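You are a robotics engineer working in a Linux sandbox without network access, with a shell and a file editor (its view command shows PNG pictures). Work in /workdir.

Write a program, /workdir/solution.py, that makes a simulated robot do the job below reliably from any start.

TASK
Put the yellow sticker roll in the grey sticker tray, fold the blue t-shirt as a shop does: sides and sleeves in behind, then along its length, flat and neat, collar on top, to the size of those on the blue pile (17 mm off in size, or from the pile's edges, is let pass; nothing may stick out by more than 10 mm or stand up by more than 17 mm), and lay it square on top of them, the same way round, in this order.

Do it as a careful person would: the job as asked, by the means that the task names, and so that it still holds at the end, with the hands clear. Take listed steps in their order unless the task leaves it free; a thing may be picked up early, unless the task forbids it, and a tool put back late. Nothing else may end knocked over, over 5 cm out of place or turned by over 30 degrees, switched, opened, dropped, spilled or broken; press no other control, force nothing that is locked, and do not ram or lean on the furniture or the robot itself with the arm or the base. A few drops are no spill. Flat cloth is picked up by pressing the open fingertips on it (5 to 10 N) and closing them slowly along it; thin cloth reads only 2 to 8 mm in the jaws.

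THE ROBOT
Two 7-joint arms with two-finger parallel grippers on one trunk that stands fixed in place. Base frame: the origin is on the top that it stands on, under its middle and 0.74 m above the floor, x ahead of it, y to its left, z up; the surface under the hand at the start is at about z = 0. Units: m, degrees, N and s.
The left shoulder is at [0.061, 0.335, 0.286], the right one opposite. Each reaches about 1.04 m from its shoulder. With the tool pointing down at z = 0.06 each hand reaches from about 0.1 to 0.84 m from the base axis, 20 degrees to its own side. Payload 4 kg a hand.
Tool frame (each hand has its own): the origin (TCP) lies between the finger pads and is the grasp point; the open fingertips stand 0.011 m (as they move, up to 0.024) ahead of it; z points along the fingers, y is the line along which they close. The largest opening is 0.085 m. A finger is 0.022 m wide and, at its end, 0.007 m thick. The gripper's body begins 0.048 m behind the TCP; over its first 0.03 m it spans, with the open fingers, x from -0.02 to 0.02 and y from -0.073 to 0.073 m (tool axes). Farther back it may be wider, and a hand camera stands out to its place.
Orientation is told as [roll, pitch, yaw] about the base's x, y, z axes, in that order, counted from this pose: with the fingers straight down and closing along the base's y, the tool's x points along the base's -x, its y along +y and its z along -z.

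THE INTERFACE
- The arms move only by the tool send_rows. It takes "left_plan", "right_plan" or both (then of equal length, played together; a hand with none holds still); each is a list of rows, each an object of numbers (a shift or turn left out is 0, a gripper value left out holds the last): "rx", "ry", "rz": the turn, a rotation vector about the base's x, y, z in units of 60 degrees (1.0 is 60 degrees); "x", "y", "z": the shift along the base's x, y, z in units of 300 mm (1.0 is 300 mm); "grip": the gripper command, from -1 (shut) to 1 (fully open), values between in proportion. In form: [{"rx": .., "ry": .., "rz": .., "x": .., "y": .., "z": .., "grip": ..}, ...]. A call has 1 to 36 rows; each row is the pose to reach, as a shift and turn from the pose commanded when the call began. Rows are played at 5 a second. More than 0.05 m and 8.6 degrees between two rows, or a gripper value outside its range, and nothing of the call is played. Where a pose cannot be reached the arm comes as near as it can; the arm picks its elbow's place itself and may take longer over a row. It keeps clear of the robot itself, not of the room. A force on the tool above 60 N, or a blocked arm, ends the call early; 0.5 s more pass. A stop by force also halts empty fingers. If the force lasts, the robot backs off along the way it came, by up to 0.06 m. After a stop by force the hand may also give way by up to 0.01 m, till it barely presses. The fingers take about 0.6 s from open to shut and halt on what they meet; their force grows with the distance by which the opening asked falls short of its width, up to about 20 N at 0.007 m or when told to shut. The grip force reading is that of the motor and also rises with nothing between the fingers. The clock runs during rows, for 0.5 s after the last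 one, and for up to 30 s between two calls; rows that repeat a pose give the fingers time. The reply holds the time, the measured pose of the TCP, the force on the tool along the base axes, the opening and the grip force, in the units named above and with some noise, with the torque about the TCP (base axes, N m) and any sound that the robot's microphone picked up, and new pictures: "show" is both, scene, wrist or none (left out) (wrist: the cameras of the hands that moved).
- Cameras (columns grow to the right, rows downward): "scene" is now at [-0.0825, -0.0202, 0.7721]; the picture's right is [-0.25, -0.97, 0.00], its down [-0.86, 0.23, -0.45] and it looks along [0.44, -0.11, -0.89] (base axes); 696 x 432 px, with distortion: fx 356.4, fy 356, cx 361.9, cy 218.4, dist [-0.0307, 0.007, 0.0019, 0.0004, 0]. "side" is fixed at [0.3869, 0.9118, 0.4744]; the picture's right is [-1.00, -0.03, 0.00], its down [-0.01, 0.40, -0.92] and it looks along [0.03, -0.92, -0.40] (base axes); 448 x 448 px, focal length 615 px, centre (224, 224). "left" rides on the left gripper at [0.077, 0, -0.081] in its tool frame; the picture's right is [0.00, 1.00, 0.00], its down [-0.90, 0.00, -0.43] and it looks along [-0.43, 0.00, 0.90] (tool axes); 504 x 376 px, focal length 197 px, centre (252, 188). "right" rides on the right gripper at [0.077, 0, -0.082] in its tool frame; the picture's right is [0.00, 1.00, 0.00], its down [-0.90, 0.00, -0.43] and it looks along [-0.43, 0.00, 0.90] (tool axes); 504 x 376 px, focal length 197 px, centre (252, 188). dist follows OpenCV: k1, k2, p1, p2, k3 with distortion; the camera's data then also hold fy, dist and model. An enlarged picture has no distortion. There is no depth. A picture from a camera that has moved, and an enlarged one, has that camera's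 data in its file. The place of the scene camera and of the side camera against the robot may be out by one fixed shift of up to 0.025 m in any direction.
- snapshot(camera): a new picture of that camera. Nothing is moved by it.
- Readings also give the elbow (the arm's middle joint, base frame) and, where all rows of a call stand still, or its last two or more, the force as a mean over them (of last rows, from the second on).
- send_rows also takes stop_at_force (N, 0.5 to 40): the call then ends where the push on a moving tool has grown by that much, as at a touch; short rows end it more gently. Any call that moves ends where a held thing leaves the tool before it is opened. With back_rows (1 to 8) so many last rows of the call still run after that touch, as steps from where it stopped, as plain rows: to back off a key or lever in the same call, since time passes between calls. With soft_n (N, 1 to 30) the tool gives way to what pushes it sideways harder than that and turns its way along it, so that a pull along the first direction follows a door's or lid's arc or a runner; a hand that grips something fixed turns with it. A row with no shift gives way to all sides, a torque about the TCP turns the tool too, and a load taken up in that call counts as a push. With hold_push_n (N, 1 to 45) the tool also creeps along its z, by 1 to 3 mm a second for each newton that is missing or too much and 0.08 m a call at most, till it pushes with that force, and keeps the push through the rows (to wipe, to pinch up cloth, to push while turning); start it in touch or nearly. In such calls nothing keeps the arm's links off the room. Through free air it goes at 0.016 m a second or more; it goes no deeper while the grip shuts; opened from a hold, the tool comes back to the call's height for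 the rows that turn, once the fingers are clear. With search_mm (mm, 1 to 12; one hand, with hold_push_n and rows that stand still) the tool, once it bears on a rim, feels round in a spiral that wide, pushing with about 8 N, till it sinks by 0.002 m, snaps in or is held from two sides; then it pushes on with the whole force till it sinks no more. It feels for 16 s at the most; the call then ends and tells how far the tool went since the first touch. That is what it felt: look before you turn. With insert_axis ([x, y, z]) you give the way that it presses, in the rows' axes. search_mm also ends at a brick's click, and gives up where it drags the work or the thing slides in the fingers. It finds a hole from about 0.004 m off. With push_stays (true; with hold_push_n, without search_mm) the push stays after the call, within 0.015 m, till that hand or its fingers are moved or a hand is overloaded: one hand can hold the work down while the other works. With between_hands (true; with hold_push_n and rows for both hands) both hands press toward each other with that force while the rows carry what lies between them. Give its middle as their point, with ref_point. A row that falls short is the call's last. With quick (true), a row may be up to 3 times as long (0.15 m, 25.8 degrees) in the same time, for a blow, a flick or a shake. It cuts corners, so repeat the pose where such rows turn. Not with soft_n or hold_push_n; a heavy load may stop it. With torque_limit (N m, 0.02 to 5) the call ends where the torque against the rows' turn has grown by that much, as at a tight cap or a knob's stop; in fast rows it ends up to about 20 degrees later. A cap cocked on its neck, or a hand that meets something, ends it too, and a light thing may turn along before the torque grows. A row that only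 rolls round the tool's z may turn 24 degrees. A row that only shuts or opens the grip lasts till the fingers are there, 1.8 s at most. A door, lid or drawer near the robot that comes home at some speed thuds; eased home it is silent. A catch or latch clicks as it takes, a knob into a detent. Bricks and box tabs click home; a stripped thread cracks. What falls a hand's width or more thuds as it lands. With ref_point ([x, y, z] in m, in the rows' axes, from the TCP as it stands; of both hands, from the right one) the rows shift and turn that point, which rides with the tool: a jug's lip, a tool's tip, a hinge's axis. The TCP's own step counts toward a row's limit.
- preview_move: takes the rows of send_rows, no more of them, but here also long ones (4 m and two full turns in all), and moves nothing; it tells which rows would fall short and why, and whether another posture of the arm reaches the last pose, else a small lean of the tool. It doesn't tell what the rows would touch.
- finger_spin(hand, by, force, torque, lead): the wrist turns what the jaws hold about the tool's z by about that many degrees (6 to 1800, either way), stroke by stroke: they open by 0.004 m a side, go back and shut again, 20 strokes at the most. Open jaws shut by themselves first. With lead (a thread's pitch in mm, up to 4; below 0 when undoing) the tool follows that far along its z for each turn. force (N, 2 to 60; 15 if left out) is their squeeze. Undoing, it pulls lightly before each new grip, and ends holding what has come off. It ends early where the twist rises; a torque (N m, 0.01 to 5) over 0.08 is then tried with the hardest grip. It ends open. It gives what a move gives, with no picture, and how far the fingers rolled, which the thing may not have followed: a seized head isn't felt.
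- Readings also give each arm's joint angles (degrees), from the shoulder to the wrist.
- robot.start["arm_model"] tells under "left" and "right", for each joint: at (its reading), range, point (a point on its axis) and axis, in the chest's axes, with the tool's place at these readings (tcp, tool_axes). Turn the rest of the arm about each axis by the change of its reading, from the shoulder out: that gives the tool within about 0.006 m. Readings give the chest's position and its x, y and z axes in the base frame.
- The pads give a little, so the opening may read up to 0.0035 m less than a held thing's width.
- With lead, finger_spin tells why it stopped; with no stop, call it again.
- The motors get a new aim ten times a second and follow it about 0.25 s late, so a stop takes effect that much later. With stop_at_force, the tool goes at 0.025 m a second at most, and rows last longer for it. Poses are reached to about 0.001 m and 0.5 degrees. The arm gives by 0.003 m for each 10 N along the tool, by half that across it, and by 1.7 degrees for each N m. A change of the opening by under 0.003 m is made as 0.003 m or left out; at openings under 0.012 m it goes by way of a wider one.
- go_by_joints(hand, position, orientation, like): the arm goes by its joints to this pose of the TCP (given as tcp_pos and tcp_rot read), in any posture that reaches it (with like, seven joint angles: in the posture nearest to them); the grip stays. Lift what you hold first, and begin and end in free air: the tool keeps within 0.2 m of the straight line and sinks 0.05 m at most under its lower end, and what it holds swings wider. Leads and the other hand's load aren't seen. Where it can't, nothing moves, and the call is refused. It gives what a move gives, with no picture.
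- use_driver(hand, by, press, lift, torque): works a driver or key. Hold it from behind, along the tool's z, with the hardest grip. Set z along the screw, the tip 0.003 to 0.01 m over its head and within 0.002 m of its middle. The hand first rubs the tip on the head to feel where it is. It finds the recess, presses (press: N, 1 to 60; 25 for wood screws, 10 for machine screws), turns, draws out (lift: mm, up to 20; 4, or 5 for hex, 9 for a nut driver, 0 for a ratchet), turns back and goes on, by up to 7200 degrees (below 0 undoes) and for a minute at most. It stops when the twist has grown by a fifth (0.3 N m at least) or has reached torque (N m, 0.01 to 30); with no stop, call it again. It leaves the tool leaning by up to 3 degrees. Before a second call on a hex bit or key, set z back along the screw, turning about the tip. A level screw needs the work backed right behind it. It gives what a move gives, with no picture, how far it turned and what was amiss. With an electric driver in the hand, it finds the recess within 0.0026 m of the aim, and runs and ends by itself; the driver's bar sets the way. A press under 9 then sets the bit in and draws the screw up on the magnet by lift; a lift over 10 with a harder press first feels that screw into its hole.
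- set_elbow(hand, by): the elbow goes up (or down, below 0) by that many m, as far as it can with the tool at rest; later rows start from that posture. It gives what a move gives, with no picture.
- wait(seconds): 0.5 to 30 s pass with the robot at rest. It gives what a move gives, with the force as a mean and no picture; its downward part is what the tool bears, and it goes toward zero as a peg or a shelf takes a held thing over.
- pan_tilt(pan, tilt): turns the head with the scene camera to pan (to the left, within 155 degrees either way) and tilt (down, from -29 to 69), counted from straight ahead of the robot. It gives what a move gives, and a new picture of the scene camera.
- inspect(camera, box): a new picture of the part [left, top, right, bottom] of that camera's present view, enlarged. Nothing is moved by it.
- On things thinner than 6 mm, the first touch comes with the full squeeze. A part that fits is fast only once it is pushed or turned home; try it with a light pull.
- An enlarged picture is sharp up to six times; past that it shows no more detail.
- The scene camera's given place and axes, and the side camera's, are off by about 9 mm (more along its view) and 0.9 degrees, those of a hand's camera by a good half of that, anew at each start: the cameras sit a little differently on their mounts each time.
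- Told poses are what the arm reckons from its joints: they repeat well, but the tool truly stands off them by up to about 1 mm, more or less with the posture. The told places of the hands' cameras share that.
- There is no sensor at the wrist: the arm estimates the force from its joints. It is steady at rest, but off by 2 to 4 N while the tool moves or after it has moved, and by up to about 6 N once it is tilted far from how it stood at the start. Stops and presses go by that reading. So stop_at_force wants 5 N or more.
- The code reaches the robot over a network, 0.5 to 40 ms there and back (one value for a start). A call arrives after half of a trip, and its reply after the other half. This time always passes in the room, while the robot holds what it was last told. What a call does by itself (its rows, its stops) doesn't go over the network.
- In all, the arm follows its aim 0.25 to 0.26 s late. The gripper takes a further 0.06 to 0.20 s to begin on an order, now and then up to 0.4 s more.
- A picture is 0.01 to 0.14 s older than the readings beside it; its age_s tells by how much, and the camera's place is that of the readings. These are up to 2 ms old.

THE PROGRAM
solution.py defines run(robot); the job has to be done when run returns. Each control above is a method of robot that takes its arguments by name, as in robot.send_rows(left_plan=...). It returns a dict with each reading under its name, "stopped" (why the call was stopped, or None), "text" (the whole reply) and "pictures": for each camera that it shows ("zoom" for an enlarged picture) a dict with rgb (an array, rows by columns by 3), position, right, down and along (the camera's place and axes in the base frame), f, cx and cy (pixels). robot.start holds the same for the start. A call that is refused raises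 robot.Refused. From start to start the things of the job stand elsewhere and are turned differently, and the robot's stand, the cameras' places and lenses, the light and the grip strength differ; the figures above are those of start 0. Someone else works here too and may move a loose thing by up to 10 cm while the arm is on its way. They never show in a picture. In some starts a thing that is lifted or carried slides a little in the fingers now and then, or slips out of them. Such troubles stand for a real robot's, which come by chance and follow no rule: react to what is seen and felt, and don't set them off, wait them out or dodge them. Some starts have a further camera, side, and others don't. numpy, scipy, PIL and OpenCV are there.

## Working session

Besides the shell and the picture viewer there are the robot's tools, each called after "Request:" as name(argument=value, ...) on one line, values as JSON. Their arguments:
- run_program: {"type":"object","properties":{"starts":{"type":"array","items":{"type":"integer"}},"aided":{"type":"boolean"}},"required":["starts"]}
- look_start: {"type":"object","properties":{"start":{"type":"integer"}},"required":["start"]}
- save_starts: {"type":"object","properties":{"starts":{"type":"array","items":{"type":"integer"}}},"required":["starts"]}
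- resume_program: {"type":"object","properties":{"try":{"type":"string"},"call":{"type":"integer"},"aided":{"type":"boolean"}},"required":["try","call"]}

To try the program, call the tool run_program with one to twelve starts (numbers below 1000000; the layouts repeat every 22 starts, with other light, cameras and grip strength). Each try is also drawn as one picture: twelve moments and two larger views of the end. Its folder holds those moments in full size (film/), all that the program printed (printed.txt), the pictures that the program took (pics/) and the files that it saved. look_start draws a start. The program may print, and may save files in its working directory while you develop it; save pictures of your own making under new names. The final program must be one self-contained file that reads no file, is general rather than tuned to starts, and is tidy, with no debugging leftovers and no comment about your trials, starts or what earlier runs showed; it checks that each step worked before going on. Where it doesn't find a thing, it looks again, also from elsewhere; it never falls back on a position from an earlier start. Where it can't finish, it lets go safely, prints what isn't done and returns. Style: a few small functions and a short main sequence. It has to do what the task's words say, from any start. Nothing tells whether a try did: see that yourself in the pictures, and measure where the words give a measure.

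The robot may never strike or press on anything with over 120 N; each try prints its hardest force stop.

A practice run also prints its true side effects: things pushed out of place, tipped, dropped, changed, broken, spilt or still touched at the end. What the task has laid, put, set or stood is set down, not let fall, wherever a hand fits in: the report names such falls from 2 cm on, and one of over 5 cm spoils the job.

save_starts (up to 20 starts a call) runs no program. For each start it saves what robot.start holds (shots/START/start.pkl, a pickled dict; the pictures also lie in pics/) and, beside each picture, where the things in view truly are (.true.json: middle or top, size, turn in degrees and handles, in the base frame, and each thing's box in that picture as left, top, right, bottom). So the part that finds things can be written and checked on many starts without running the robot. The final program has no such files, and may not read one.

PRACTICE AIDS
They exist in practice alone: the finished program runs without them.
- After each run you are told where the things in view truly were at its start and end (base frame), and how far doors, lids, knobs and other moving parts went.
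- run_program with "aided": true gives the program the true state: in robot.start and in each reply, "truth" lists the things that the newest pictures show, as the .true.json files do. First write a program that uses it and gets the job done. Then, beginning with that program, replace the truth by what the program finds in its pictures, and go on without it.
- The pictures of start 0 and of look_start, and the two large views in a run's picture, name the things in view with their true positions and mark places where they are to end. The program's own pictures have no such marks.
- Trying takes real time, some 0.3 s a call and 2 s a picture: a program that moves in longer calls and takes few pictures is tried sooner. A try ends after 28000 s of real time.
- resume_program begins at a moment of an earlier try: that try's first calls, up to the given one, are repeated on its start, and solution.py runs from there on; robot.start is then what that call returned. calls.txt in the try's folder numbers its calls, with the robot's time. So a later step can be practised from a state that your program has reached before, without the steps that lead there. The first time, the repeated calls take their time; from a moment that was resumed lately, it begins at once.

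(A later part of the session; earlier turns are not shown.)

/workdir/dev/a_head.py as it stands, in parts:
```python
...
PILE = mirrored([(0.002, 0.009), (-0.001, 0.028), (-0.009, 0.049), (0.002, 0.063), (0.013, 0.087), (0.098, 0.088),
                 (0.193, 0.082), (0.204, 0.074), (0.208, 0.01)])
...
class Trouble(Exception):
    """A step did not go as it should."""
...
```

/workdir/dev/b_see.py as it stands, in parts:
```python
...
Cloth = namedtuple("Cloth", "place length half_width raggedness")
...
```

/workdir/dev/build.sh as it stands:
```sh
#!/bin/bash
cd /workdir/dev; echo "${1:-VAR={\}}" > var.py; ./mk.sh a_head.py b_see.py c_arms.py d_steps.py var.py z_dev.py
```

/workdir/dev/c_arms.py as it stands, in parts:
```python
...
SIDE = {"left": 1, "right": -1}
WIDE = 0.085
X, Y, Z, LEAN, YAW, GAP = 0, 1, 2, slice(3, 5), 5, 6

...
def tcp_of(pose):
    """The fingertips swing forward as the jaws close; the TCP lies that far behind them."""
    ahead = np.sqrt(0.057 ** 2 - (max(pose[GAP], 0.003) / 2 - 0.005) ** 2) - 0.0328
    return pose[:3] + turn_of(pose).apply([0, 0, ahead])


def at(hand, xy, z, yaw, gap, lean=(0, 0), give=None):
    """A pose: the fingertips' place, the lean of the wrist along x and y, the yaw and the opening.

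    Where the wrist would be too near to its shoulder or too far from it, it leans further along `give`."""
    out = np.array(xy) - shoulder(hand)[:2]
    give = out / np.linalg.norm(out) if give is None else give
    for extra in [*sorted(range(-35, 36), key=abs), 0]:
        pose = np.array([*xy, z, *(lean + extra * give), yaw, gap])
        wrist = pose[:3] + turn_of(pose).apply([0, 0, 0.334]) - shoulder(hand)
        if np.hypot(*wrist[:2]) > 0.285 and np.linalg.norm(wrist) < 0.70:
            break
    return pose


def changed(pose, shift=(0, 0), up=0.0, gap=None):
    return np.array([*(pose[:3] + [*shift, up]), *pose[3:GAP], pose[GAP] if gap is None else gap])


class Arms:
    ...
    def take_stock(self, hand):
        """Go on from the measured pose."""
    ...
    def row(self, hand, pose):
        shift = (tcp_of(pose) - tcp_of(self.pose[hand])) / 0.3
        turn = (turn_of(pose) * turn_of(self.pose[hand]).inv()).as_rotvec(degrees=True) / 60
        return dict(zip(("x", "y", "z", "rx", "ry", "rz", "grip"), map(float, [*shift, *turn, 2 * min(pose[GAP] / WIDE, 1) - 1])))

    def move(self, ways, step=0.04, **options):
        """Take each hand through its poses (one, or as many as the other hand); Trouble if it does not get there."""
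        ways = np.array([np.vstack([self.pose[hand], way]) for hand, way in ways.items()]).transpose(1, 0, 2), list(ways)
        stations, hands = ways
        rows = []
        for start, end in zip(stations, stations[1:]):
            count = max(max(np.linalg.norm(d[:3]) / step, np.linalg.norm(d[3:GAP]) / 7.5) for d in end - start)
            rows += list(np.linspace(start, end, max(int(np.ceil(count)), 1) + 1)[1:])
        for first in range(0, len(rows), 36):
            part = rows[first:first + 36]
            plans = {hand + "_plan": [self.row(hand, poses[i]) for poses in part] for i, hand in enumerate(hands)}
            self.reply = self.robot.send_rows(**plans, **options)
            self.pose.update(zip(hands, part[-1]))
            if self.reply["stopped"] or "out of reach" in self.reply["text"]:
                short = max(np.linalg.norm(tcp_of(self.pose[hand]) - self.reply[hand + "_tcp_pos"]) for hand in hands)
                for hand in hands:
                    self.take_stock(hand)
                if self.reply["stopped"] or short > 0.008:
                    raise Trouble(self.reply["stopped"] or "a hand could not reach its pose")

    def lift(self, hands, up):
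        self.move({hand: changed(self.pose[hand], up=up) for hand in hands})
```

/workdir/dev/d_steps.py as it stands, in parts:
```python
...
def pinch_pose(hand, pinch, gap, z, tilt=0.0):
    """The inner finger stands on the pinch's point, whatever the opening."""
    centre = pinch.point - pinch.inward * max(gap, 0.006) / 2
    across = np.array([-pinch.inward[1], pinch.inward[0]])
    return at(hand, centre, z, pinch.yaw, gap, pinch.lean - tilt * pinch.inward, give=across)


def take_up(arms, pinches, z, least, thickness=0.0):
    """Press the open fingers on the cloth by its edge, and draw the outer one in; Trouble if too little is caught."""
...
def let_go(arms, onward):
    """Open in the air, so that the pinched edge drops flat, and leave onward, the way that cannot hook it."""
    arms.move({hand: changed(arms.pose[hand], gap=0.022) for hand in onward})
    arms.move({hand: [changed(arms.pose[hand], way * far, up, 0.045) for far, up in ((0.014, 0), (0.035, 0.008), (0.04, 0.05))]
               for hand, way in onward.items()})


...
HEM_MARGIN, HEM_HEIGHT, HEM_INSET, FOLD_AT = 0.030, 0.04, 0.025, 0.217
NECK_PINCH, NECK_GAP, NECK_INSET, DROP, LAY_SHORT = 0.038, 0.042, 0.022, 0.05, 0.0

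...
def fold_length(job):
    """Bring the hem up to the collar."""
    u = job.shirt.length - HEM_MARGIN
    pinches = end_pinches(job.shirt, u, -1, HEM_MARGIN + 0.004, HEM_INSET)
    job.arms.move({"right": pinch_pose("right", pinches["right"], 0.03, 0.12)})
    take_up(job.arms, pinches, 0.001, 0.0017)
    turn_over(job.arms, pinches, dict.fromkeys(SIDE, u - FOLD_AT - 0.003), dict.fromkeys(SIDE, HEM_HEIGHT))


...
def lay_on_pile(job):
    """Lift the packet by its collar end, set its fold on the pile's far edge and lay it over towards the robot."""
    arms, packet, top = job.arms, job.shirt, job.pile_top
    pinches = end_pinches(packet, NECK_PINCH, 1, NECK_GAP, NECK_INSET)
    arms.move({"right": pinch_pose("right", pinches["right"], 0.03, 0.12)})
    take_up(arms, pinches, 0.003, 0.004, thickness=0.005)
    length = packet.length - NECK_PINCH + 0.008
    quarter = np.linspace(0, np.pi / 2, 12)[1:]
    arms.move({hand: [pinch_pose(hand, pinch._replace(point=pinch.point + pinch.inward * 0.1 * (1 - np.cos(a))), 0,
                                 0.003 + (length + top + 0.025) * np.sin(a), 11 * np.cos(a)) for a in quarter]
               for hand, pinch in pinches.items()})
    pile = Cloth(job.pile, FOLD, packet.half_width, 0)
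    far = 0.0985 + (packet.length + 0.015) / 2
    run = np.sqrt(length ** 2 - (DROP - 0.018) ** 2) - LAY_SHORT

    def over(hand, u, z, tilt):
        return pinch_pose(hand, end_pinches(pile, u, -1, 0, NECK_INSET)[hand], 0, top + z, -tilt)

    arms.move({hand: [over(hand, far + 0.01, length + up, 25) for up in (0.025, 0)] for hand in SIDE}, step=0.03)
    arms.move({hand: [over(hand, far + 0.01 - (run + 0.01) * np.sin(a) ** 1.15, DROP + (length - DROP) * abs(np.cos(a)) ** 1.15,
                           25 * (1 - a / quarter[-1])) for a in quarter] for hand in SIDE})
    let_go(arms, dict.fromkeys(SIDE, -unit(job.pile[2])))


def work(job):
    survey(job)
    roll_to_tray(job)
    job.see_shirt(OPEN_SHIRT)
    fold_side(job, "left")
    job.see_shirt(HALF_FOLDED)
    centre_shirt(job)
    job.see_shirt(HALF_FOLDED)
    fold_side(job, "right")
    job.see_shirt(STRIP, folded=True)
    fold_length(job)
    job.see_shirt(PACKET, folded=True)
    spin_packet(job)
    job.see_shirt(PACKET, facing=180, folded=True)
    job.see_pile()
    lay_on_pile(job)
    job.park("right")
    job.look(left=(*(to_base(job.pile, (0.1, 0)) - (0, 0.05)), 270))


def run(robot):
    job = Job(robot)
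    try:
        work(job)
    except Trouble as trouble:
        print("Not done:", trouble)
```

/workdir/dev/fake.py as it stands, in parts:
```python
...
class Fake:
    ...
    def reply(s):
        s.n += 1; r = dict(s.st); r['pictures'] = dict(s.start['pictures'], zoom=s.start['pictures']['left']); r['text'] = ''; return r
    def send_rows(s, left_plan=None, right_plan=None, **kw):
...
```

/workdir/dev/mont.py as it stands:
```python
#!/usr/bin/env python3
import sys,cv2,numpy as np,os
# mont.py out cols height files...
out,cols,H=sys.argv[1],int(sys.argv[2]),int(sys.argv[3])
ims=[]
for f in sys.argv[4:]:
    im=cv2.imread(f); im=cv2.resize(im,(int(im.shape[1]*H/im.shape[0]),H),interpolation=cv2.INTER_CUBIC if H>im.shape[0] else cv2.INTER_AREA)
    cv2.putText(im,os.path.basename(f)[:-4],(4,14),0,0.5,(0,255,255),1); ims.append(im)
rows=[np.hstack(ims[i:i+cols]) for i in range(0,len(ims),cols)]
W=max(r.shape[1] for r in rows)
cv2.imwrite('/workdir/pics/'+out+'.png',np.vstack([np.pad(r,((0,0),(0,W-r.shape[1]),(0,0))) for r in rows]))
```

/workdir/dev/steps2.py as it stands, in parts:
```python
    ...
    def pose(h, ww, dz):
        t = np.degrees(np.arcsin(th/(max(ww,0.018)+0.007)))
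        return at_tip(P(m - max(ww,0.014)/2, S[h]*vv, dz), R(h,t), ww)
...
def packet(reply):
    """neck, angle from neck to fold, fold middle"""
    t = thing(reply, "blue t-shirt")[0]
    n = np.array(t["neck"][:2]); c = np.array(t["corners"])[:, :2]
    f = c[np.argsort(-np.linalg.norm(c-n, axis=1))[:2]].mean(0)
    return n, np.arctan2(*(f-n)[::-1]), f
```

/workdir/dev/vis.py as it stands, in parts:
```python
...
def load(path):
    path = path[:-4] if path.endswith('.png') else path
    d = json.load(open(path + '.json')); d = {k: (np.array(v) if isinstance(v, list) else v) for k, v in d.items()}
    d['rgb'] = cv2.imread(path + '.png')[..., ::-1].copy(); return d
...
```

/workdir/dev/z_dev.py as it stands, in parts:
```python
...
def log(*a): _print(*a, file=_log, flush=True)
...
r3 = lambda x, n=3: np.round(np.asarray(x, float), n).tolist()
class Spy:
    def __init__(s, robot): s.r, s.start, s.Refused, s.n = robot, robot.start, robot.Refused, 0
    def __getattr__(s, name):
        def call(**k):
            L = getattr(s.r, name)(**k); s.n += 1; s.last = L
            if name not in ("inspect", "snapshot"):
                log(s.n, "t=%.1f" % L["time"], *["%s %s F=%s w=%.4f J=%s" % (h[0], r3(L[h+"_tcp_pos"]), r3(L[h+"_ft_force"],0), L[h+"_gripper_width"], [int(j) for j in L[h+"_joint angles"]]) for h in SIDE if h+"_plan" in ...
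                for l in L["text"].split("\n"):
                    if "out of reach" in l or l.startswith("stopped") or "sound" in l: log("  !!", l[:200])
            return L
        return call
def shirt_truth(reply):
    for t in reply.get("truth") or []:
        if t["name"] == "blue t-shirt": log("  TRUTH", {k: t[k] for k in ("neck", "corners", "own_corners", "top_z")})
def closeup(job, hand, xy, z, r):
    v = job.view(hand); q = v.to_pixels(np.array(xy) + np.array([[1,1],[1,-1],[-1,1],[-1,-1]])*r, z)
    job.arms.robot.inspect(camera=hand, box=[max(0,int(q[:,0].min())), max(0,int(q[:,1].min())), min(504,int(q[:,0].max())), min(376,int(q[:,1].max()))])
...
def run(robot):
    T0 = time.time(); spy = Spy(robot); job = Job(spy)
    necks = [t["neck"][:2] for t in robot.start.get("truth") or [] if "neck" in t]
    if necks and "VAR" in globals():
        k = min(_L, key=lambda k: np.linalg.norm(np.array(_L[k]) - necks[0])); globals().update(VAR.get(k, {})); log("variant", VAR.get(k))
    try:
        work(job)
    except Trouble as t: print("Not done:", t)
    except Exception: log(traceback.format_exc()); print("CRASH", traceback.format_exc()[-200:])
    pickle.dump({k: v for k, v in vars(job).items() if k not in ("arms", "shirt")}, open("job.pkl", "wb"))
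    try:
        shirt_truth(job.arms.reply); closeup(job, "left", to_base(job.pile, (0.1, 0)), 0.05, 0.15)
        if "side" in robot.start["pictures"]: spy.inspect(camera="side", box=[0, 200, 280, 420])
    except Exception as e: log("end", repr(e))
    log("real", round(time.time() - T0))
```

```bash
cd /workdir/dev && python3 - <<'E'
import re
def sub(f,a,b):
    s=open(f).read(); assert s.count(a)==1,(f,a,s.count(a)); open(f,'w').write(s.replace(a,b))
sub('c_arms.py','np.hypot(*wrist[:2]) > 0.285','np.hypot(*wrist[:2]) > 0.263')
sub('c_arms.py','X, Y, Z, LEAN, YAW, GAP = 0, 1, 2, slice(3, 5), 5, 6','LEAN, YAW, GAP = slice(3, 5), 5, 6')
sub('c_arms.py','''def changed(pose, shift=(0, 0), up=0.0, gap=None):
    return np.array([*(pose[:3] + [*shift, up]), *pose[3:GAP], pose[GAP] if gap is None else gap])
''','''def changed(pose, shift=(0, 0), up=0.0, gap=None, lean=(0, 0)):
    return np.array([*(pose[:5] + [*shift, up, *lean]), pose[YAW], pose[GAP] if gap is None else gap])
''')
s=open('c_arms.py').read()
a=s.index('    def move(self'); b=s.index('    def lift(')
s=s[:a]+'''    def move(self, ways, step=0.04, **options):
        """Take each hand through its poses (one, or as many as the other hand); Trouble if it does not get there."""
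        stations = np.array([np.vstack([self.pose[hand], way]) for hand, way in ways.items()]).transpose(1, 0, 2)
        rows = []
        for start, end in zip(stations, stations[1:]):
            count = max(max(np.linalg.norm(d[:3]) / step, np.linalg.norm(d[3:GAP]) / 7.5) for d in end - start)
            rows += list(np.linspace(start, end, max(int(np.ceil(count)), 1) + 1)[1:])
        for first in range(0, len(rows), 36):
            self.play(list(ways), rows[first:first + 36], options)

    def play(self, hands, rows, options):
        plans = {hand + "_plan": [self.row(hand, poses[i]) for poses in rows] for i, hand in enumerate(hands)}
        self.reply = self.robot.send_rows(**plans, **options)
        goals, stopped = dict(zip(hands, rows[-1])), self.reply["stopped"]
        self.pose.update(goals)
        if stopped or "out of reach" in self.reply["text"]:
            short = max(np.linalg.norm(tcp_of(goals[hand]) - self.reply[hand + "_tcp_pos"]) for hand in hands)
            for hand in hands:
                self.take_stock(hand)
            if stopped and "left the tool" in stopped and all(goal[GAP] > 0 for goal in goals.values()):
                self.move(goals, **options)
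            elif stopped or short > 0.008:
                raise Trouble(stopped or "a hand could not reach its pose")

'''+s[b:]
open('c_arms.py','w').write(s)
sub('d_steps.py','''    return at(hand, centre, z, pinch.yaw, gap, pinch.lean - tilt * pinch.inward, give=across)
''','''    pose = at(hand, centre, z, pinch.yaw, gap, pinch.lean - tilt * pinch.inward, give=across)
    return changed(pose, up=0.008 * abs(np.sin(np.radians(pose[LEAN] @ across))))
''')
sub('d_steps.py','''    arms.move({hand: [changed(arms.pose[hand], way * far, up, 0.045) for far, up in ((0.014, 0), (0.035, 0.008), (0.04, 0.05))]
               for hand, way in onward.items()})
''','''    arms.move({hand: [changed(arms.pose[hand], way * far, up, 0.045, -way * lean)
                      for far, up, lean in ((0.014, 0, 0), (0.035, 0.008, 5), (0.04, 0.05, 14))] for hand, way in onward.items()})
''')
sub('d_steps.py','take_up(job.arms, pinches, 0.001, 0.0017)','take_up(job.arms, pinches, 0.0005, 0.0017)')
sub('d_steps.py','take_up(arms, pinches, 0.003, 0.004, thickness=0.005)','take_up(arms, pinches, 0.0025, 0.004, thickness=0.005)')
sub('d_steps.py','far = 0.0985 + (packet.length + 0.015) / 2','far = 0.0985 + (packet.length + 0.015) / 2 + LAY_FAR')
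sub('d_steps.py','NECK_PINCH, NECK_GAP, NECK_INSET, DROP, LAY_SHORT = 0.038, 0.042, 0.022, 0.05, 0.0','NECK_PINCH, NECK_GAP, NECK_INSET, DROP, LAY_SHORT, LAY_FAR = 0.038, 0.042, 0.022, 0.05, 0.0, 0.01')
# dev add-on
sub('z_dev.py','''            L = getattr(s.r, name)(**k); s.n += 1; s.last = L
''','''            tr = getattr(s, "trace", 0) and name == "send_rows" and "show" not in k
            if tr: k["show"] = "scene"
            L = getattr(s.r, name)(**k); s.n += 1; s.last = L
            if tr: shirt_truth(L)
''')
sub('z_dev.py','''log("  TRUTH", {k: t[k] for k in ("neck", "corners", "own_corners", "top_z")})''','''log("  TRUTH", "top", t["top_z"], "neck", mm(t["neck"]), "corners", mm(t["corners"]), "hem", mm(t["own_corners"][:2]))''')
sub('z_dev.py','class Spy:','mm = lambda x: str(np.round(1000*np.asarray(x)).astype(int).tolist()).replace(" ", "")\nclass Spy:')
sub('z_dev.py','''    try:
        work(job)
''','''    try:
        if robot.start["time"] > 1: resume(job)
        else: work(job)
''')
sub('z_dev.py','def run(robot):','''_lay = lay_on_pile
def lay_on_pile(job):
    job.arms.robot.trace = globals().get("TRACE", 0); _lay(job); job.arms.robot.trace = 0
def resume(job):
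    vars(job).update(pickle.load(open("/workdir/runs/%s/job.pkl" % FROM[0], "rb")))
    for h in SIDE: job.arms.pose[h][YAW] = 180 + (job.arms.pose[h][YAW]) % 360 - 180
    job.shirt = Cloth(np.array(FROM[2]), 0, 0, 0)
    import inspect as I
    src = open("/workdir/dev/d_steps.py").read().split("def work(job):")[1].split("def run(")[0].strip().split("\\n")
    k = [i for i, l in enumerate(src) if FROM[1] in l][0]
    exec("\\n".join(l.strip() for l in src[k:]), globals(), {"job": job})
def run(robot):''')
sub('z_dev.py','''    if necks and "VAR" in globals():''','''    if necks and "VAR" in globals() and robot.start["time"] < 1:''')
sub('z_dev.py','''        shirt_truth(job.arms.reply); closeup(job, "left"''','''        shirt_truth(job.arms.reply); log("  PILE", r3(job.pile), r3(job.pile_top)); closeup(job, "left"''')
E
./build.sh 'TRACE=1
VAR={0:dict(),1:dict(FOLD_AT=0.222,NECK_PINCH=0.045,NECK_GAP=0.049),2:dict(FOLD_AT=0.227,NECK_PINCH=0.052,NECK_GAP=0.056),6:dict(FOLD_AT=0.222,NECK_PINCH=0.045,NECK_GAP=0.049,DROP=0.09),9:dict(FOLD_AT=0.227,NECK_PINCH=0.052,NECK_GAP=0.056,DROP=0.075),10:dict(FOLD_AT=0.222,NECK_PINCH=0.045,NECK_GAP=0.049,LAY_SHORT=0.02)}' && python3 fake.py 0
```

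```text
ok
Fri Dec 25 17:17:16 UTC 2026
dry run 0 calls 72 time 145
```

Request:
run_program(starts=[22,23,24,28,31,32], aided=true)

```text
start 22: the program ran to its end; ended at 99 s after 37 calls; force stops 0; side effects: day shirt is still touched; picture: runs/018_start22/film.png
truly, at the start (base frame, m): yellow sticker roll middle [0.539, 0.253, 0.054], turned 94.0 degrees; day tray top [0.266, 0.289, 0.004], turned 103.0 degrees; blue t-shirt middle [0.389, -0.1, 0.002], its own corners (two of the hem, then the upper outer ends) [[0.62, 0.067, 0.002], [0.621, -0.266, 0.002], [0.274, -0.352, 0.003], [0.274, 0.153, 0.003]], the middle of its top edge [0.186, -0.1, 0.002], 100% lying open; folded blue t-shirt middle [0.513, 0.246, 0.031], turned 95.0 degrees; folded blue t-shirt middle [0.511, 0.251, 0.01], turned 93.0 degrees; grey sticker tray middle [0.266, 0.289, 0.011], turned 103.0 degrees; pliers middle [0.27, 0.588, 0.068], turned 170.0 degrees
truly, at the end (base frame, m): yellow sticker roll middle [0.269, 0.289, 0.016], turned 92.0 degrees; day tray top [0.266, 0.289, 0.004], turned 103.0 degrees; blue t-shirt middle [0.38, -0.069, 0.004], its own corners (two of the hem, then the upper outer ends) [[0.606, -0.015, 0.018], [0.598, -0.197, 0.006], [0.266, -0.272, 0.001], [0.275, -0.101, 0.014]], the middle of its top edge [0.179, -0.035, 0.002], 75% lying open; folded blue t-shirt middle [0.513, 0.246, 0.031], turned 95.0 degrees; folded blue t-shirt middle [0.511, 0.251, 0.01], turned 93.0 degrees
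Not done: the fingers missed the cloth

start 23: the program ran to its end; ended at 169 s after 72 calls; force stops 0; side effects: none; picture: runs/018_start23/film.png
truly, at the start (base frame, m): yellow sticker roll middle [0.475, 0.289, 0.054], turned 96.0 degrees; day tray top [0.227, 0.338, 0.004], turned 99.0 degrees; blue t-shirt middle [0.372, -0.134, 0.002], its own corners (two of the hem, then the upper outer ends) [[0.596, 0.042, 0.002], [0.61, -0.29, 0.002], [0.268, -0.391, 0.003], [0.246, 0.113, 0.003]], the middle of its top edge [0.169, -0.143, 0.002], 100% lying open; folded blue t-shirt middle [0.449, 0.281, 0.031], turned 98.0 degrees; folded blue t-shirt middle [0.447, 0.285, 0.01], turned 95.0 degrees; pliers middle [0.22, 0.588, 0.068], turned 170.0 degrees; grey sticker tray middle [0.227, 0.338, 0.011], turned 99.0 degrees; steel parts dish middle [0.24, 0.74, 0.081], turned 90.0 degrees
truly, at the end (base frame, m): yellow sticker roll middle [0.227, 0.341, 0.016], turned 106.0 degrees; day tray top [0.227, 0.338, 0.004], turned 99.0 degrees; blue t-shirt middle [0.346, -0.015, 0.028], its own corners (two of the hem, then the upper outer ends) [[0.368, -0.055, 0.066], [0.373, 0.016, 0.051], [0.315, -0.061, 0.03], [0.319, 0.027, 0.023]], the middle of its top edge [0.396, -0.029, 0.032], 18% lying open

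start 24: the program ran to its end; ended at 179 s after 72 calls; force stops 0; side effects: none; picture: runs/018_start24/film.png
truly, at the start (base frame, m): yellow sticker roll middle [0.531, 0.292, 0.054], turned 93.0 degrees; day tray top [0.185, 0.23, 0.004], turned 97.0 degrees; blue t-shirt middle [0.363, -0.133, 0.002], its own corners (two of the hem, then the upper outer ends) [[0.591, 0.038, 0.002], [0.598, -0.295, 0.002], [0.253, -0.388, 0.003], [0.243, 0.117, 0.003]], the middle of its top edge [0.16, -0.137, 0.002], 100% lying open; folded blue t-shirt middle [0.505, 0.286, 0.031], turned 94.0 degrees; folded blue t-shirt middle [0.503, 0.292, 0.01], turned 91.0 degrees; pliers middle [0.27, 0.588, 0.068], turned 170.0 degrees
truly, at the end (base frame, m): yellow sticker roll middle [0.187, 0.229, 0.016], turned 58.0 degrees; day tray top [0.185, 0.23, 0.004], turned 97.0 degrees; blue t-shirt middle [0.505, 0.286, 0.053], its own corners (two of the hem, then the upper outer ends) [[0.408, 0.245, 0.057], [0.406, 0.32, 0.051], [0.475, 0.236, 0.053], [0.483, 0.335, 0.054]], the middle of its top edge [0.394, 0.268, 0.046], 27% lying open; folded blue t-shirt middle [0.505, 0.286, 0.031], turned 94.0 degrees; folded blue t-shirt middle [0.503, 0.292, 0.01], turned 91.0 degrees

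start 28: the program ran to its end; ended at 172 s after 72 calls; force stops 0; side effects: none; picture: runs/018_start28/film.png
truly, at the start (base frame, m): yellow sticker roll middle [0.493, 0.213, 0.054], turned 91.0 degrees; day tray top [0.238, 0.244, 0.004], turned 76.0 degrees; blue t-shirt middle [0.313, -0.141, 0.002], its own corners (two of the hem, then the upper outer ends) [[0.528, 0.046, 0.002], [0.559, -0.285, 0.002], [0.221, -0.402, 0.003], [0.176, 0.1, 0.003]], the middle of its top edge [0.111, -0.159, 0.002], 100% lying open; folded blue t-shirt middle [0.467, 0.208, 0.031], turned 92.0 degrees; folded blue t-shirt middle [0.468, 0.216, 0.01], turned 89.0 degrees; grey sticker tray middle [0.238, 0.244, 0.011], turned 76.0 degrees
truly, at the end (base frame, m): yellow sticker roll middle [0.238, 0.245, 0.016], turned 78.0 degrees; day tray top [0.238, 0.244, 0.004], turned 76.0 degrees; blue t-shirt middle [0.356, -0.026, 0.026], its own corners (two of the hem, then the upper outer ends) [[0.393, -0.062, 0.031], [0.403, 0.018, 0.038], [0.324, -0.067, 0.049], [0.344, 0.032, 0.031]], the middle of its top edge [0.418, -0.027, 0.006], 17% lying open; folded blue t-shirt middle [0.467, 0.208, 0.031], turned 92.0 degrees; folded blue t-shirt middle [0.468, 0.216, 0.01], turned 89.0 degrees

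start 31: the program ran to its end; ended at 96 s after 37 calls; force stops 0; side effects: day shirt is still touched; picture: runs/018_start31/film.png
truly, at the start (base frame, m): yellow sticker roll middle [0.529, 0.233, 0.054], turned 97.0 degrees; day tray top [0.268, 0.228, 0.004], turned 106.0 degrees; blue t-shirt middle [0.369, -0.179, 0.002], its own corners (two of the hem, then the upper outer ends) [[0.591, 0.0, 0.002], [0.609, -0.333, 0.002], [0.268, -0.437, 0.003], [0.241, 0.067, 0.003]], the middle of its top edge [0.166, -0.19, 0.002], 100% lying open; folded blue t-shirt middle [0.504, 0.225, 0.031], turned 99.0 degrees; folded blue t-shirt middle [0.502, 0.228, 0.01], turned 96.0 degrees; grey sticker tray middle [0.268, 0.228, 0.011], turned 106.0 degrees; pliers middle [0.27, 0.538, 0.068], turned 170.0 degrees
truly, at the end (base frame, m): yellow sticker roll middle [0.269, 0.227, 0.016], turned 81.0 degrees; day tray top [0.268, 0.228, 0.004], turned 106.0 degrees; blue t-shirt middle [0.379, -0.069, 0.004], its own corners (two of the hem, then the upper outer ends) [[0.605, -0.011, 0.018], [0.598, -0.195, 0.006], [0.263, -0.271, 0.003], [0.274, -0.104, 0.013]], the middle of its top edge [0.178, -0.036, 0.002], 76% lying open; folded blue t-shirt middle [0.504, 0.225, 0.031], turned 99.0 degrees; folded blue t-shirt middle [0.502, 0.228, 0.01], turned 96.0 degrees
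Not done: the fingers missed the cloth

start 32: the program ran to its end; ended at 180 s after 72 calls; force stops 0; side effects: none; picture: runs/018_start32/film.png
truly, at the start (base frame, m): yellow sticker roll middle [0.542, 0.221, 0.054], turned 88.0 degrees; day tray top [0.245, 0.208, 0.004], turned 88.0 degrees; blue t-shirt middle [0.331, -0.171, 0.002], its own corners (two of the hem, then the upper outer ends) [[0.559, 0.0, 0.002], [0.566, -0.333, 0.002], [0.221, -0.426, 0.003], [0.211, 0.079, 0.003]], the middle of its top edge [0.128, -0.175, 0.002], 100% lying open; folded blue t-shirt middle [0.516, 0.216, 0.031], turned 90.0 degrees; folded blue t-shirt middle [0.517, 0.226, 0.01], turned 87.0 degrees; grey sticker tray middle [0.245, 0.208, 0.011], turned 88.0 degrees; pliers middle [0.27, 0.538, 0.068], turned 170.0 degrees
truly, at the end (base frame, m): yellow sticker roll middle [0.246, 0.205, 0.016], turned 68.0 degrees; day tray top [0.245, 0.208, 0.004], turned 88.0 degrees; blue t-shirt middle [0.514, 0.227, 0.053], its own corners (two of the hem, then the upper outer ends) [[0.392, 0.195, 0.061], [0.407, 0.265, 0.053], [0.495, 0.184, 0.056], [0.515, 0.283, 0.055]], the middle of its top edge [0.419, 0.228, 0.052], 27% lying open; folded blue t-shirt middle [0.516, 0.216, 0.031], turned 90.0 degrees; folded blue t-shirt middle [0.517, 0.226, 0.01], turned 87.0 degrees; grey sticker tray middle [0.245, 0.208, 0.011], turned 88.0 degrees
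```

```bash
cd /workdir && cat > dev/lg.sh <<'E'
#!/bin/bash
# lg.sh run start from-pattern : log tail without joints
sed -n "/$3/,\$p" /workdir/runs/$1_start$2/log.txt | sed -E 's/ J=\[[^]]*\]//g; s/\.0([],])/\1/g; s/, /,/g' | grep -v '^>>' | cut -c1-200
E
chmod +x dev/lg.sh; for s in 23 28 24 32; do echo == $s; grep variant runs/018_start$s/log.txt; dev/lg.sh 018 $s '^58 t' | grep -vE '^(60|61|69|70) '; done; for s in 22 31; do echo == $s; dev/lg.sh 018 $s '^35 t'; done
```

```text
== 23
variant {'FOLD_AT': 0.222, 'NECK_PINCH': 0.045, 'NECK_GAP': 0.049}
58 t=146.5 r [0.407,-0.039,0.33] F=[-2,-2,-0] w=0.0852
  SEEN [0.5001,-0.0637] 175.9 [0.2207,0.093,0.0046]
  TRUTH top 0.039 neck [503,-67,2] corners [[290,-145,5],[489,-155,9],[502,24,6],[289,42,13]] hem [[482,-98,12],[482,-28,9]]
  TRUTH top 0.039 neck [503,-67,2] corners [[290,-145,5],[489,-155,9],[502,24,6],[289,42,13]] hem [[482,-98,12],[482,-28,9]]
  TRUTH top 0.034 neck [503,-67,2] corners [[290,-145,5],[494,-148,4],[501,24,6],[290,42,14]] hem [[481,-99,11],[483,-28,9]]
62 t=152.9 l [0.487,0.009,0.026] F=[-1,-1,5] w=0.0492 r [0.476,-0.134,0.027] F=[-1,-2,6] w=0.0504
  TRUTH top 0.034 neck [489,-60,12] corners [[291,-145,5],[475,-144,8],[471,27,16],[292,42,14]] hem [[477,-107,21],[477,-23,22]]
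63 t=154.4 l [0.47,0.01,0.03] F=[2,-2,6] w=0.0080 r [0.46,-0.132,0.031] F=[0,1,9] w=0.0056
  TRUTH top 0.309 neck [384,-50,290] corners [[322,43,128],[331,-142,120],[364,-142,292],[367,36,290]] hem [[358,-91,301],[369,-18,297]]
64 t=157.2 l [0.363,0.019,0.304] F=[0,-1,-1] w=0.0076 r [0.353,-0.126,0.304] F=[-1,-1,0] w=0.0044
  TRUTH top 0.289 neck [555,-12,270] corners [[508,78,95],[516,-108,90],[550,-106,209],[545,74,191]] hem [[534,-53,271],[539,19,271]]
65 t=159.3 l [0.529,0.056,0.274] F=[-1,-1,-1] w=0.0072 r [0.525,-0.088,0.274] F=[-0,-2,1] w=0.0044
  TRUTH top 0.147 neck [371,-6,128] corners [[298,77,19],[318,-106,66],[401,-89,9],[388,88,2]] hem [[349,-47,137],[358,26,134]]
66 t=162.1 l [0.349,0.062,0.142] F=[-0,-1,0] w=0.0072 r [0.344,-0.083,0.142] F=[0,0,-1] w=0.0044
  TRUTH top 0.09 neck [396,-29,32] corners [[277,70,21],[298,-110,31],[401,-89,8],[386,87,7]] hem [[367,-55,67],[373,17,51]]
67 t=163.2 l [0.348,0.062,0.142] F=[-0,-2,0] w=0.0224 r [0.344,-0.083,0.142] F=[0,0,-1] w=0.0224
  TRUTH top 0.09 neck [396,-29,32] corners [[277,70,21],[299,-111,31],[401,-89,8],[386,87,7]] hem [[368,-55,66],[373,16,51]]
68 t=164.7 l [0.314,0.063,0.19] F=[-1,0,-0] w=0.0452 r [0.309,-0.081,0.19] F=[-1,-2,-1] w=0.0456
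  TRUTH top 0.09 neck [396,-29,32] corners [[277,70,21],[299,-111,31],[401,-89,8],[386,87,7]] hem [[368,-55,66],[373,16,51]]
  PILE [0.298,-0.009,-0.032] 0.068
real 470
== 28
variant {'FOLD_AT': 0.222, 'NECK_PINCH': 0.045, 'NECK_GAP': 0.049, 'DROP': 0.09}
58 t=149.1 r [0.408,-0.039,0.329] F=[-1,-1,-0] w=0.0853
  SEEN [0.5041,-0.0716] 174.2 [0.2231,0.0918,0.0087]
  TRUTH top 0.041 neck [505,-77,2] corners [[289,-140,8],[493,-158,6],[507,14,8],[293,39,10]] hem [[487,-102,5],[484,-29,8]]
  TRUTH top 0.041 neck [505,-77,2] corners [[289,-140,8],[493,-158,6],[507,14,8],[293,39,10]] hem [[487,-102,5],[484,-29,8]]
  TRUTH top 0.038 neck [507,-76,2] corners [[292,-142,9],[494,-156,6],[506,13,7],[293,37,10]] hem [[490,-101,6],[484,-29,9]]
62 t=156.2 l [0.493,0,0.026] F=[-0,1,6] w=0.0500 r [0.48,-0.14,0.026] F=[-1,-0,7] w=0.0496
  TRUTH top 0.039 neck [485,-77,7] corners [[294,-143,9],[486,-137,1],[475,26,13],[295,36,10]] hem [[483,-103,18],[474,-25,23]]
63 t=157.8 l [0.476,0.001,0.031] F=[-0,0,6] w=0.0085 r [0.463,-0.139,0.03] F=[2,-2,10] w=0.0082
  TRUTH top 0.285 neck [380,-65,267] corners [[327,-145,138],[364,-143,167],[371,38,275],[333,36,93]] hem [[371,-87,278],[367,-15,283]]
64 t=160.6 l [0.369,0.014,0.291] F=[-0,1,-2] w=0.0082 r [0.356,-0.128,0.29] F=[0,-1,1] w=0.0068
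  TRUTH top 0.255 neck [552,-50,247] corners [[510,-129,116],[548,-130,173],[551,43,178],[519,51,59]] hem [[538,-73,254],[535,0,253]]
65 t=162.7 l [0.531,0.028,0.26] F=[-1,1,0] w=0.0082 r [0.523,-0.114,0.26] F=[-1,2,1] w=0.0065
  TRUTH top 0.161 neck [374,-39,144] corners [[311,-121,29],[391,-118,12],[401,59,16],[321,60,28]] hem [[363,-61,157],[360,9,157]]
66 t=165.4 l [0.36,0.039,0.167] F=[0,1,-0] w=0.0075 r [0.353,-0.103,0.167] F=[-2,0,2] w=0.0065
  TRUTH top 0.078 neck [418,-27,5] corners [[303,-122,12],[419,-98,30],[424,59,25],[294,51,19]] hem [[393,-62,31],[404,18,38]]
67 t=166.6 l [0.36,0.039,0.167] F=[-0,1,0] w=0.0218 r [0.353,-0.103,0.167] F=[-2,-0,2] w=0.0221
  TRUTH top 0.078 neck [418,-27,6] corners [[303,-122,12],[419,-98,30],[424,59,25],[294,51,19]] hem [[393,-62,31],[403,18,38]]
68 t=168.1 l [0.326,0.041,0.214] F=[-1,0,-0] w=0.0449 r [0.318,-0.101,0.213] F=[-0,-2,-0] w=0.0452
  TRUTH top 0.078 neck [418,-27,6] corners [[303,-122,12],[419,-98,30],[424,59,25],[294,51,19]] hem [[393,-62,31],[403,18,38]]
  PILE [0.298,-0.029,-0.06] 0.052
real 524
== 24
variant {'FOLD_AT': 0.227, 'NECK_PINCH': 0.052, 'NECK_GAP': 0.056}
58 t=150.1 r [0.408,-0.04,0.33] F=[-2,0,-1] w=0.0853
  SEEN [0.5077,-0.0706] 174.7 [0.2293,0.0928,0.0051]
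  TRUTH top 0.033 neck [507,-75,2] corners [[282,-145,6],[490,-161,11],[509,17,5],[292,41,6]] hem [[471,-98,9],[469,-31,10]]
  TRUTH top 0.033 neck [507,-75,2] corners [[282,-145,6],[490,-161,11],[509,17,5],[292,41,6]] hem [[471,-98,9],[469,-31,10]]
  TRUTH top 0.032 neck [507,-76,2] corners [[282,-145,7],[494,-155,7],[509,17,6],[294,42,7]] hem [[471,-98,9],[470,-31,10]]
62 t=157.8 l [0.493,0.003,0.024] F=[-1,-0,6] w=0.0568 r [0.478,-0.14,0.025] F=[-2,1,5] w=0.0568
  TRUTH top 0.032 neck [476,-73,3] corners [[282,-143,6],[453,-158,4],[473,20,13],[297,43,6]] hem [[464,-97,17],[461,-28,17]]
63 t=159.4 l [0.473,0.004,0.03] F=[2,-0,7] w=0.0076 r [0.458,-0.138,0.031] F=[-0,0,8] w=0.0088
  TRUTH top 0.28 neck [371,-63,256] corners [[309,-149,99],[358,-143,214],[369,33,254],[322,36,86]] hem [[355,-87,271],[351,-18,262]]
64 t=162.1 l [0.366,0.015,0.284] F=[1,-1,-1] w=0.0064 r [0.352,-0.128,0.285] F=[-0,2,1] w=0.0076
  TRUTH top 0.249 neck [663,294,233] corners [[616,385,53],[630,201,69],[675,216,188],[653,385,160]] hem [[646,266,245],[634,336,231]]
65 t=166.8 l [0.635,0.37,0.254] F=[0,-1,0] w=0.0060 r [0.646,0.221,0.254] F=[-2,1,2] w=0.0076
  TRUTH top 0.116 neck [470,280,90] corners [[441,374,79],[454,198,76],[607,200,47],[594,384,59]] hem [[454,252,105],[444,322,96]]
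66 t=169.7 l [0.453,0.357,0.12] F=[-0,0,0] w=0.0052 r [0.463,0.213,0.121] F=[0,3,-1] w=0.0076
  TRUTH top 0.114 neck [475,277,86] corners [[399,370,54],[454,196,74],[607,200,47],[594,384,59]] hem [[448,253,100],[407,320,57]]
67 t=171.0 l [0.453,0.357,0.12] F=[-0,1,1] w=0.0220 r [0.463,0.213,0.121] F=[1,3,-0] w=0.0220
  TRUTH top 0.076 neck [394,268,46] corners [[399,370,54],[412,186,41],[607,200,48],[593,384,59]] hem [[408,245,57],[406,320,51]]
68 t=173.1 l [0.419,0.354,0.167] F=[-1,-0,0] w=0.0452 r [0.428,0.21,0.168] F=[-1,1,-1] w=0.0448
  TRUTH top 0.076 neck [394,268,46] corners [[399,370,54],[412,186,41],[607,200,48],[593,384,59]] hem [[408,245,57],[406,320,51]]
  PILE [0.407,0.281,0.073] 0.047
real 529
== 32
variant {'FOLD_AT': 0.222, 'NECK_PINCH': 0.045, 'NECK_GAP': 0.049, 'LAY_SHORT': 0.02}
58 t=151.9 r [0.407,-0.041,0.33] F=[2,4,0] w=0.0852
  SEEN [0.4996,-0.0729] 175.1 [0.2205,0.0914,0.0056]
  TRUTH top 0.039 neck [502,-77,2] corners [[287,-140,11],[491,-158,4],[503,15,4],[291,36,16]] hem [[485,-104,5],[484,-26,8]]
  TRUTH top 0.039 neck [502,-77,2] corners [[287,-140,11],[491,-158,4],[503,15,4],[291,36,16]] hem [[485,-104,5],[484,-26,8]]
  TRUTH top 0.038 neck [503,-77,2] corners [[288,-141,12],[490,-157,5],[503,14,5],[292,36,16]] hem [[486,-104,6],[484,-26,6]]
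62 t=160.3 l [0.486,-0.001,0.027] F=[1,-0,6] w=0.0497 r [0.475,-0.142,0.026] F=[-2,3,8] w=0.0492
  TRUTH top 0.039 neck [487,-83,2] corners [[289,-140,12],[459,-156,26],[478,18,9],[294,37,15]] hem [[476,-110,15],[475,-20,16]]
63 t=161.8 l [0.47,0.001,0.031] F=[3,0,5] w=0.0060 r [0.459,-0.14,0.03] F=[1,3,8] w=0.0077
  TRUTH top 0.285 neck [383,-78,256] corners [[301,-145,112],[354,-149,233],[383,14,264],[333,32,87]] hem [[369,-100,270],[370,-12,269]]
64 t=164.6 l [0.364,0.011,0.282] F=[2,0,-1] w=0.0043 r [0.352,-0.132,0.281] F=[-1,2,2] w=0.0072
  TRUTH top 0.264 neck [683,205,234] corners [[617,132,89],[666,133,204],[671,306,165],[631,313,57]] hem [[667,179,244],[660,267,243]]
65 t=168.3 l [0.646,0.29,0.252] F=[1,0,-0] w=0.0043 r [0.646,0.149,0.251] F=[1,3,0] w=0.0067
  TRUTH top 0.118 neck [512,206,94] corners [[459,140,59],[600,124,48],[612,310,52],[471,312,66]] hem [[501,179,106],[494,267,107]]
66 t=171.0 l [0.486,0.291,0.12] F=[2,-0,1] w=0.0043 r [0.485,0.149,0.119] F=[1,5,1] w=0.0067
  TRUTH top 0.116 neck [521,206,94] corners [[461,134,70],[599,124,49],[612,310,52],[462,312,71]] hem [[498,184,105],[486,262,101]]
67 t=172.1 l [0.486,0.291,0.12] F=[2,-0,1] w=0.0223 r [0.486,0.149,0.119] F=[1,5,1] w=0.0216
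  TRUTH top 0.156 neck [455,219,115] corners [[384,150,44],[597,124,54],[618,310,58],[405,317,43]] hem [[393,194,63],[407,264,56]]
68 t=174.2 l [0.451,0.292,0.167] F=[2,1,-1] w=0.0456 r [0.451,0.148,0.166] F=[1,3,2] w=0.0449
  TRUTH top 0.074 neck [419,228,52] corners [[383,149,44],[597,125,54],[616,311,58],[405,318,44]] hem [[392,195,61],[407,265,53]]
  PILE [0.418,0.22,-0.004] 0.045
real 542
== 22
35 t=93.0 r [0.279,-0.281,0.144] F=[0,0,-0] w=0.0299
  TRUTH top 0.02 neck [178,-32,2] corners [[181,50,5],[264,-285,1],[610,-198,3],[608,56,13]] hem [[604,-9,17],[610,-198,3]]
36 t=97.0 l [0.568,-0.189,0.026] F=[-1,-2,4] w=0.0304 r [0.28,-0.279,0.027] F=[-2,-0,7] w=0.0273
  TRUTH top 0.02 neck [179,-35,2] corners [[183,46,6],[248,-255,6],[598,-197,6],[611,49,13]] hem [[606,-15,18],[598,-197,6]]
37 t=98.5 l [0.568,-0.178,0.027] F=[-0,-2,3] w=0.0044 r [0.28,-0.269,0.027] F=[-0,-2,6] w=0.0016
Not done: the fingers missed the cloth
  TRUTH top 0.02 neck [179,-35,2] corners [[183,46,6],[248,-255,6],[598,-197,6],[611,49,13]] hem [[606,-15,18],[598,-197,6]]
  PILE [0.412,0.238,0.1] 0.043
end KeyError('left')
real 178
== 31
35 t=90.6 r [0.279,-0.281,0.144] F=[-1,-0,-0] w=0.0299
  TRUTH top 0.02 neck [176,-30,2] corners [[179,52,4],[263,-282,2],[609,-196,2],[607,58,13]] hem [[603,-5,18],[609,-196,2]]
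36 t=94.5 l [0.566,-0.187,0.026] F=[1,-0,5] w=0.0304 r [0.28,-0.279,0.027] F=[-0,0,8] w=0.0272
  TRUTH top 0.02 neck [178,-36,2] corners [[181,46,4],[254,-262,11],[598,-195,6],[609,52,13]] hem [[605,-11,18],[598,-195,6]]
37 t=96.1 l [0.567,-0.176,0.027] F=[-0,-2,4] w=0.0044 r [0.28,-0.269,0.027] F=[-0,-3,6] w=0.0015
Not done: the fingers missed the cloth
  TRUTH top 0.02 neck [178,-36,2] corners [[181,46,4],[254,-262,11],[598,-195,6],[609,52,13]] hem [[605,-11,18],[598,-195,6]]
  PILE [0.407,0.213,0.152] 0.044
end KeyError('left')
real 182
```

```bash
cd /workdir && ls runs/018_start24/pics/*zoom.png runs/018_start32/pics/*zoom.png runs/018_start22/pics/*zoom.png; ls runs/018_start22/film; python3 dev/mont.py m 3 420 $(ls runs/018_start24/pics/*zoom.png | tail -3) $(ls runs/018_start32/pics/*zoom.png | tail -3); grep -h -o "w=0.000[0-9]\|w=0.001[0-9]" runs/0*/log.txt | sort | uniq -c
```

```text
runs/018_start24/pics/047_zoom.png
runs/018_start24/pics/056_zoom.png
runs/018_start24/pics/063_zoom.png
runs/018_start24/pics/075_zoom.png
runs/018_start24/pics/076_zoom.png
runs/018_start32/pics/047_zoom.png
runs/018_start32/pics/056_zoom.png
runs/018_start32/pics/063_zoom.png
runs/018_start32/pics/075_zoom.png
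runs/018_start32/pics/076_zoom.png
00_0s.png
01_24s.png
02_31s.png
03_37s.png
04_41s.png
05_54s.png
06_59s.png
07_65s.png
08_77s.png
09_83s.png
10_93s.png
11_99s.png
      9 w=0.0000
      2 w=0.0005
      1 w=0.0008
      1 w=0.0011
      1 w=0.0013
      1 w=0.0015
      6 w=0.0016
      3 w=0.0017
      2 w=0.0018
      3 w=0.0019ls: cannot access 'runs/018_start22/pics/*zoom.png': No such file or directory
```

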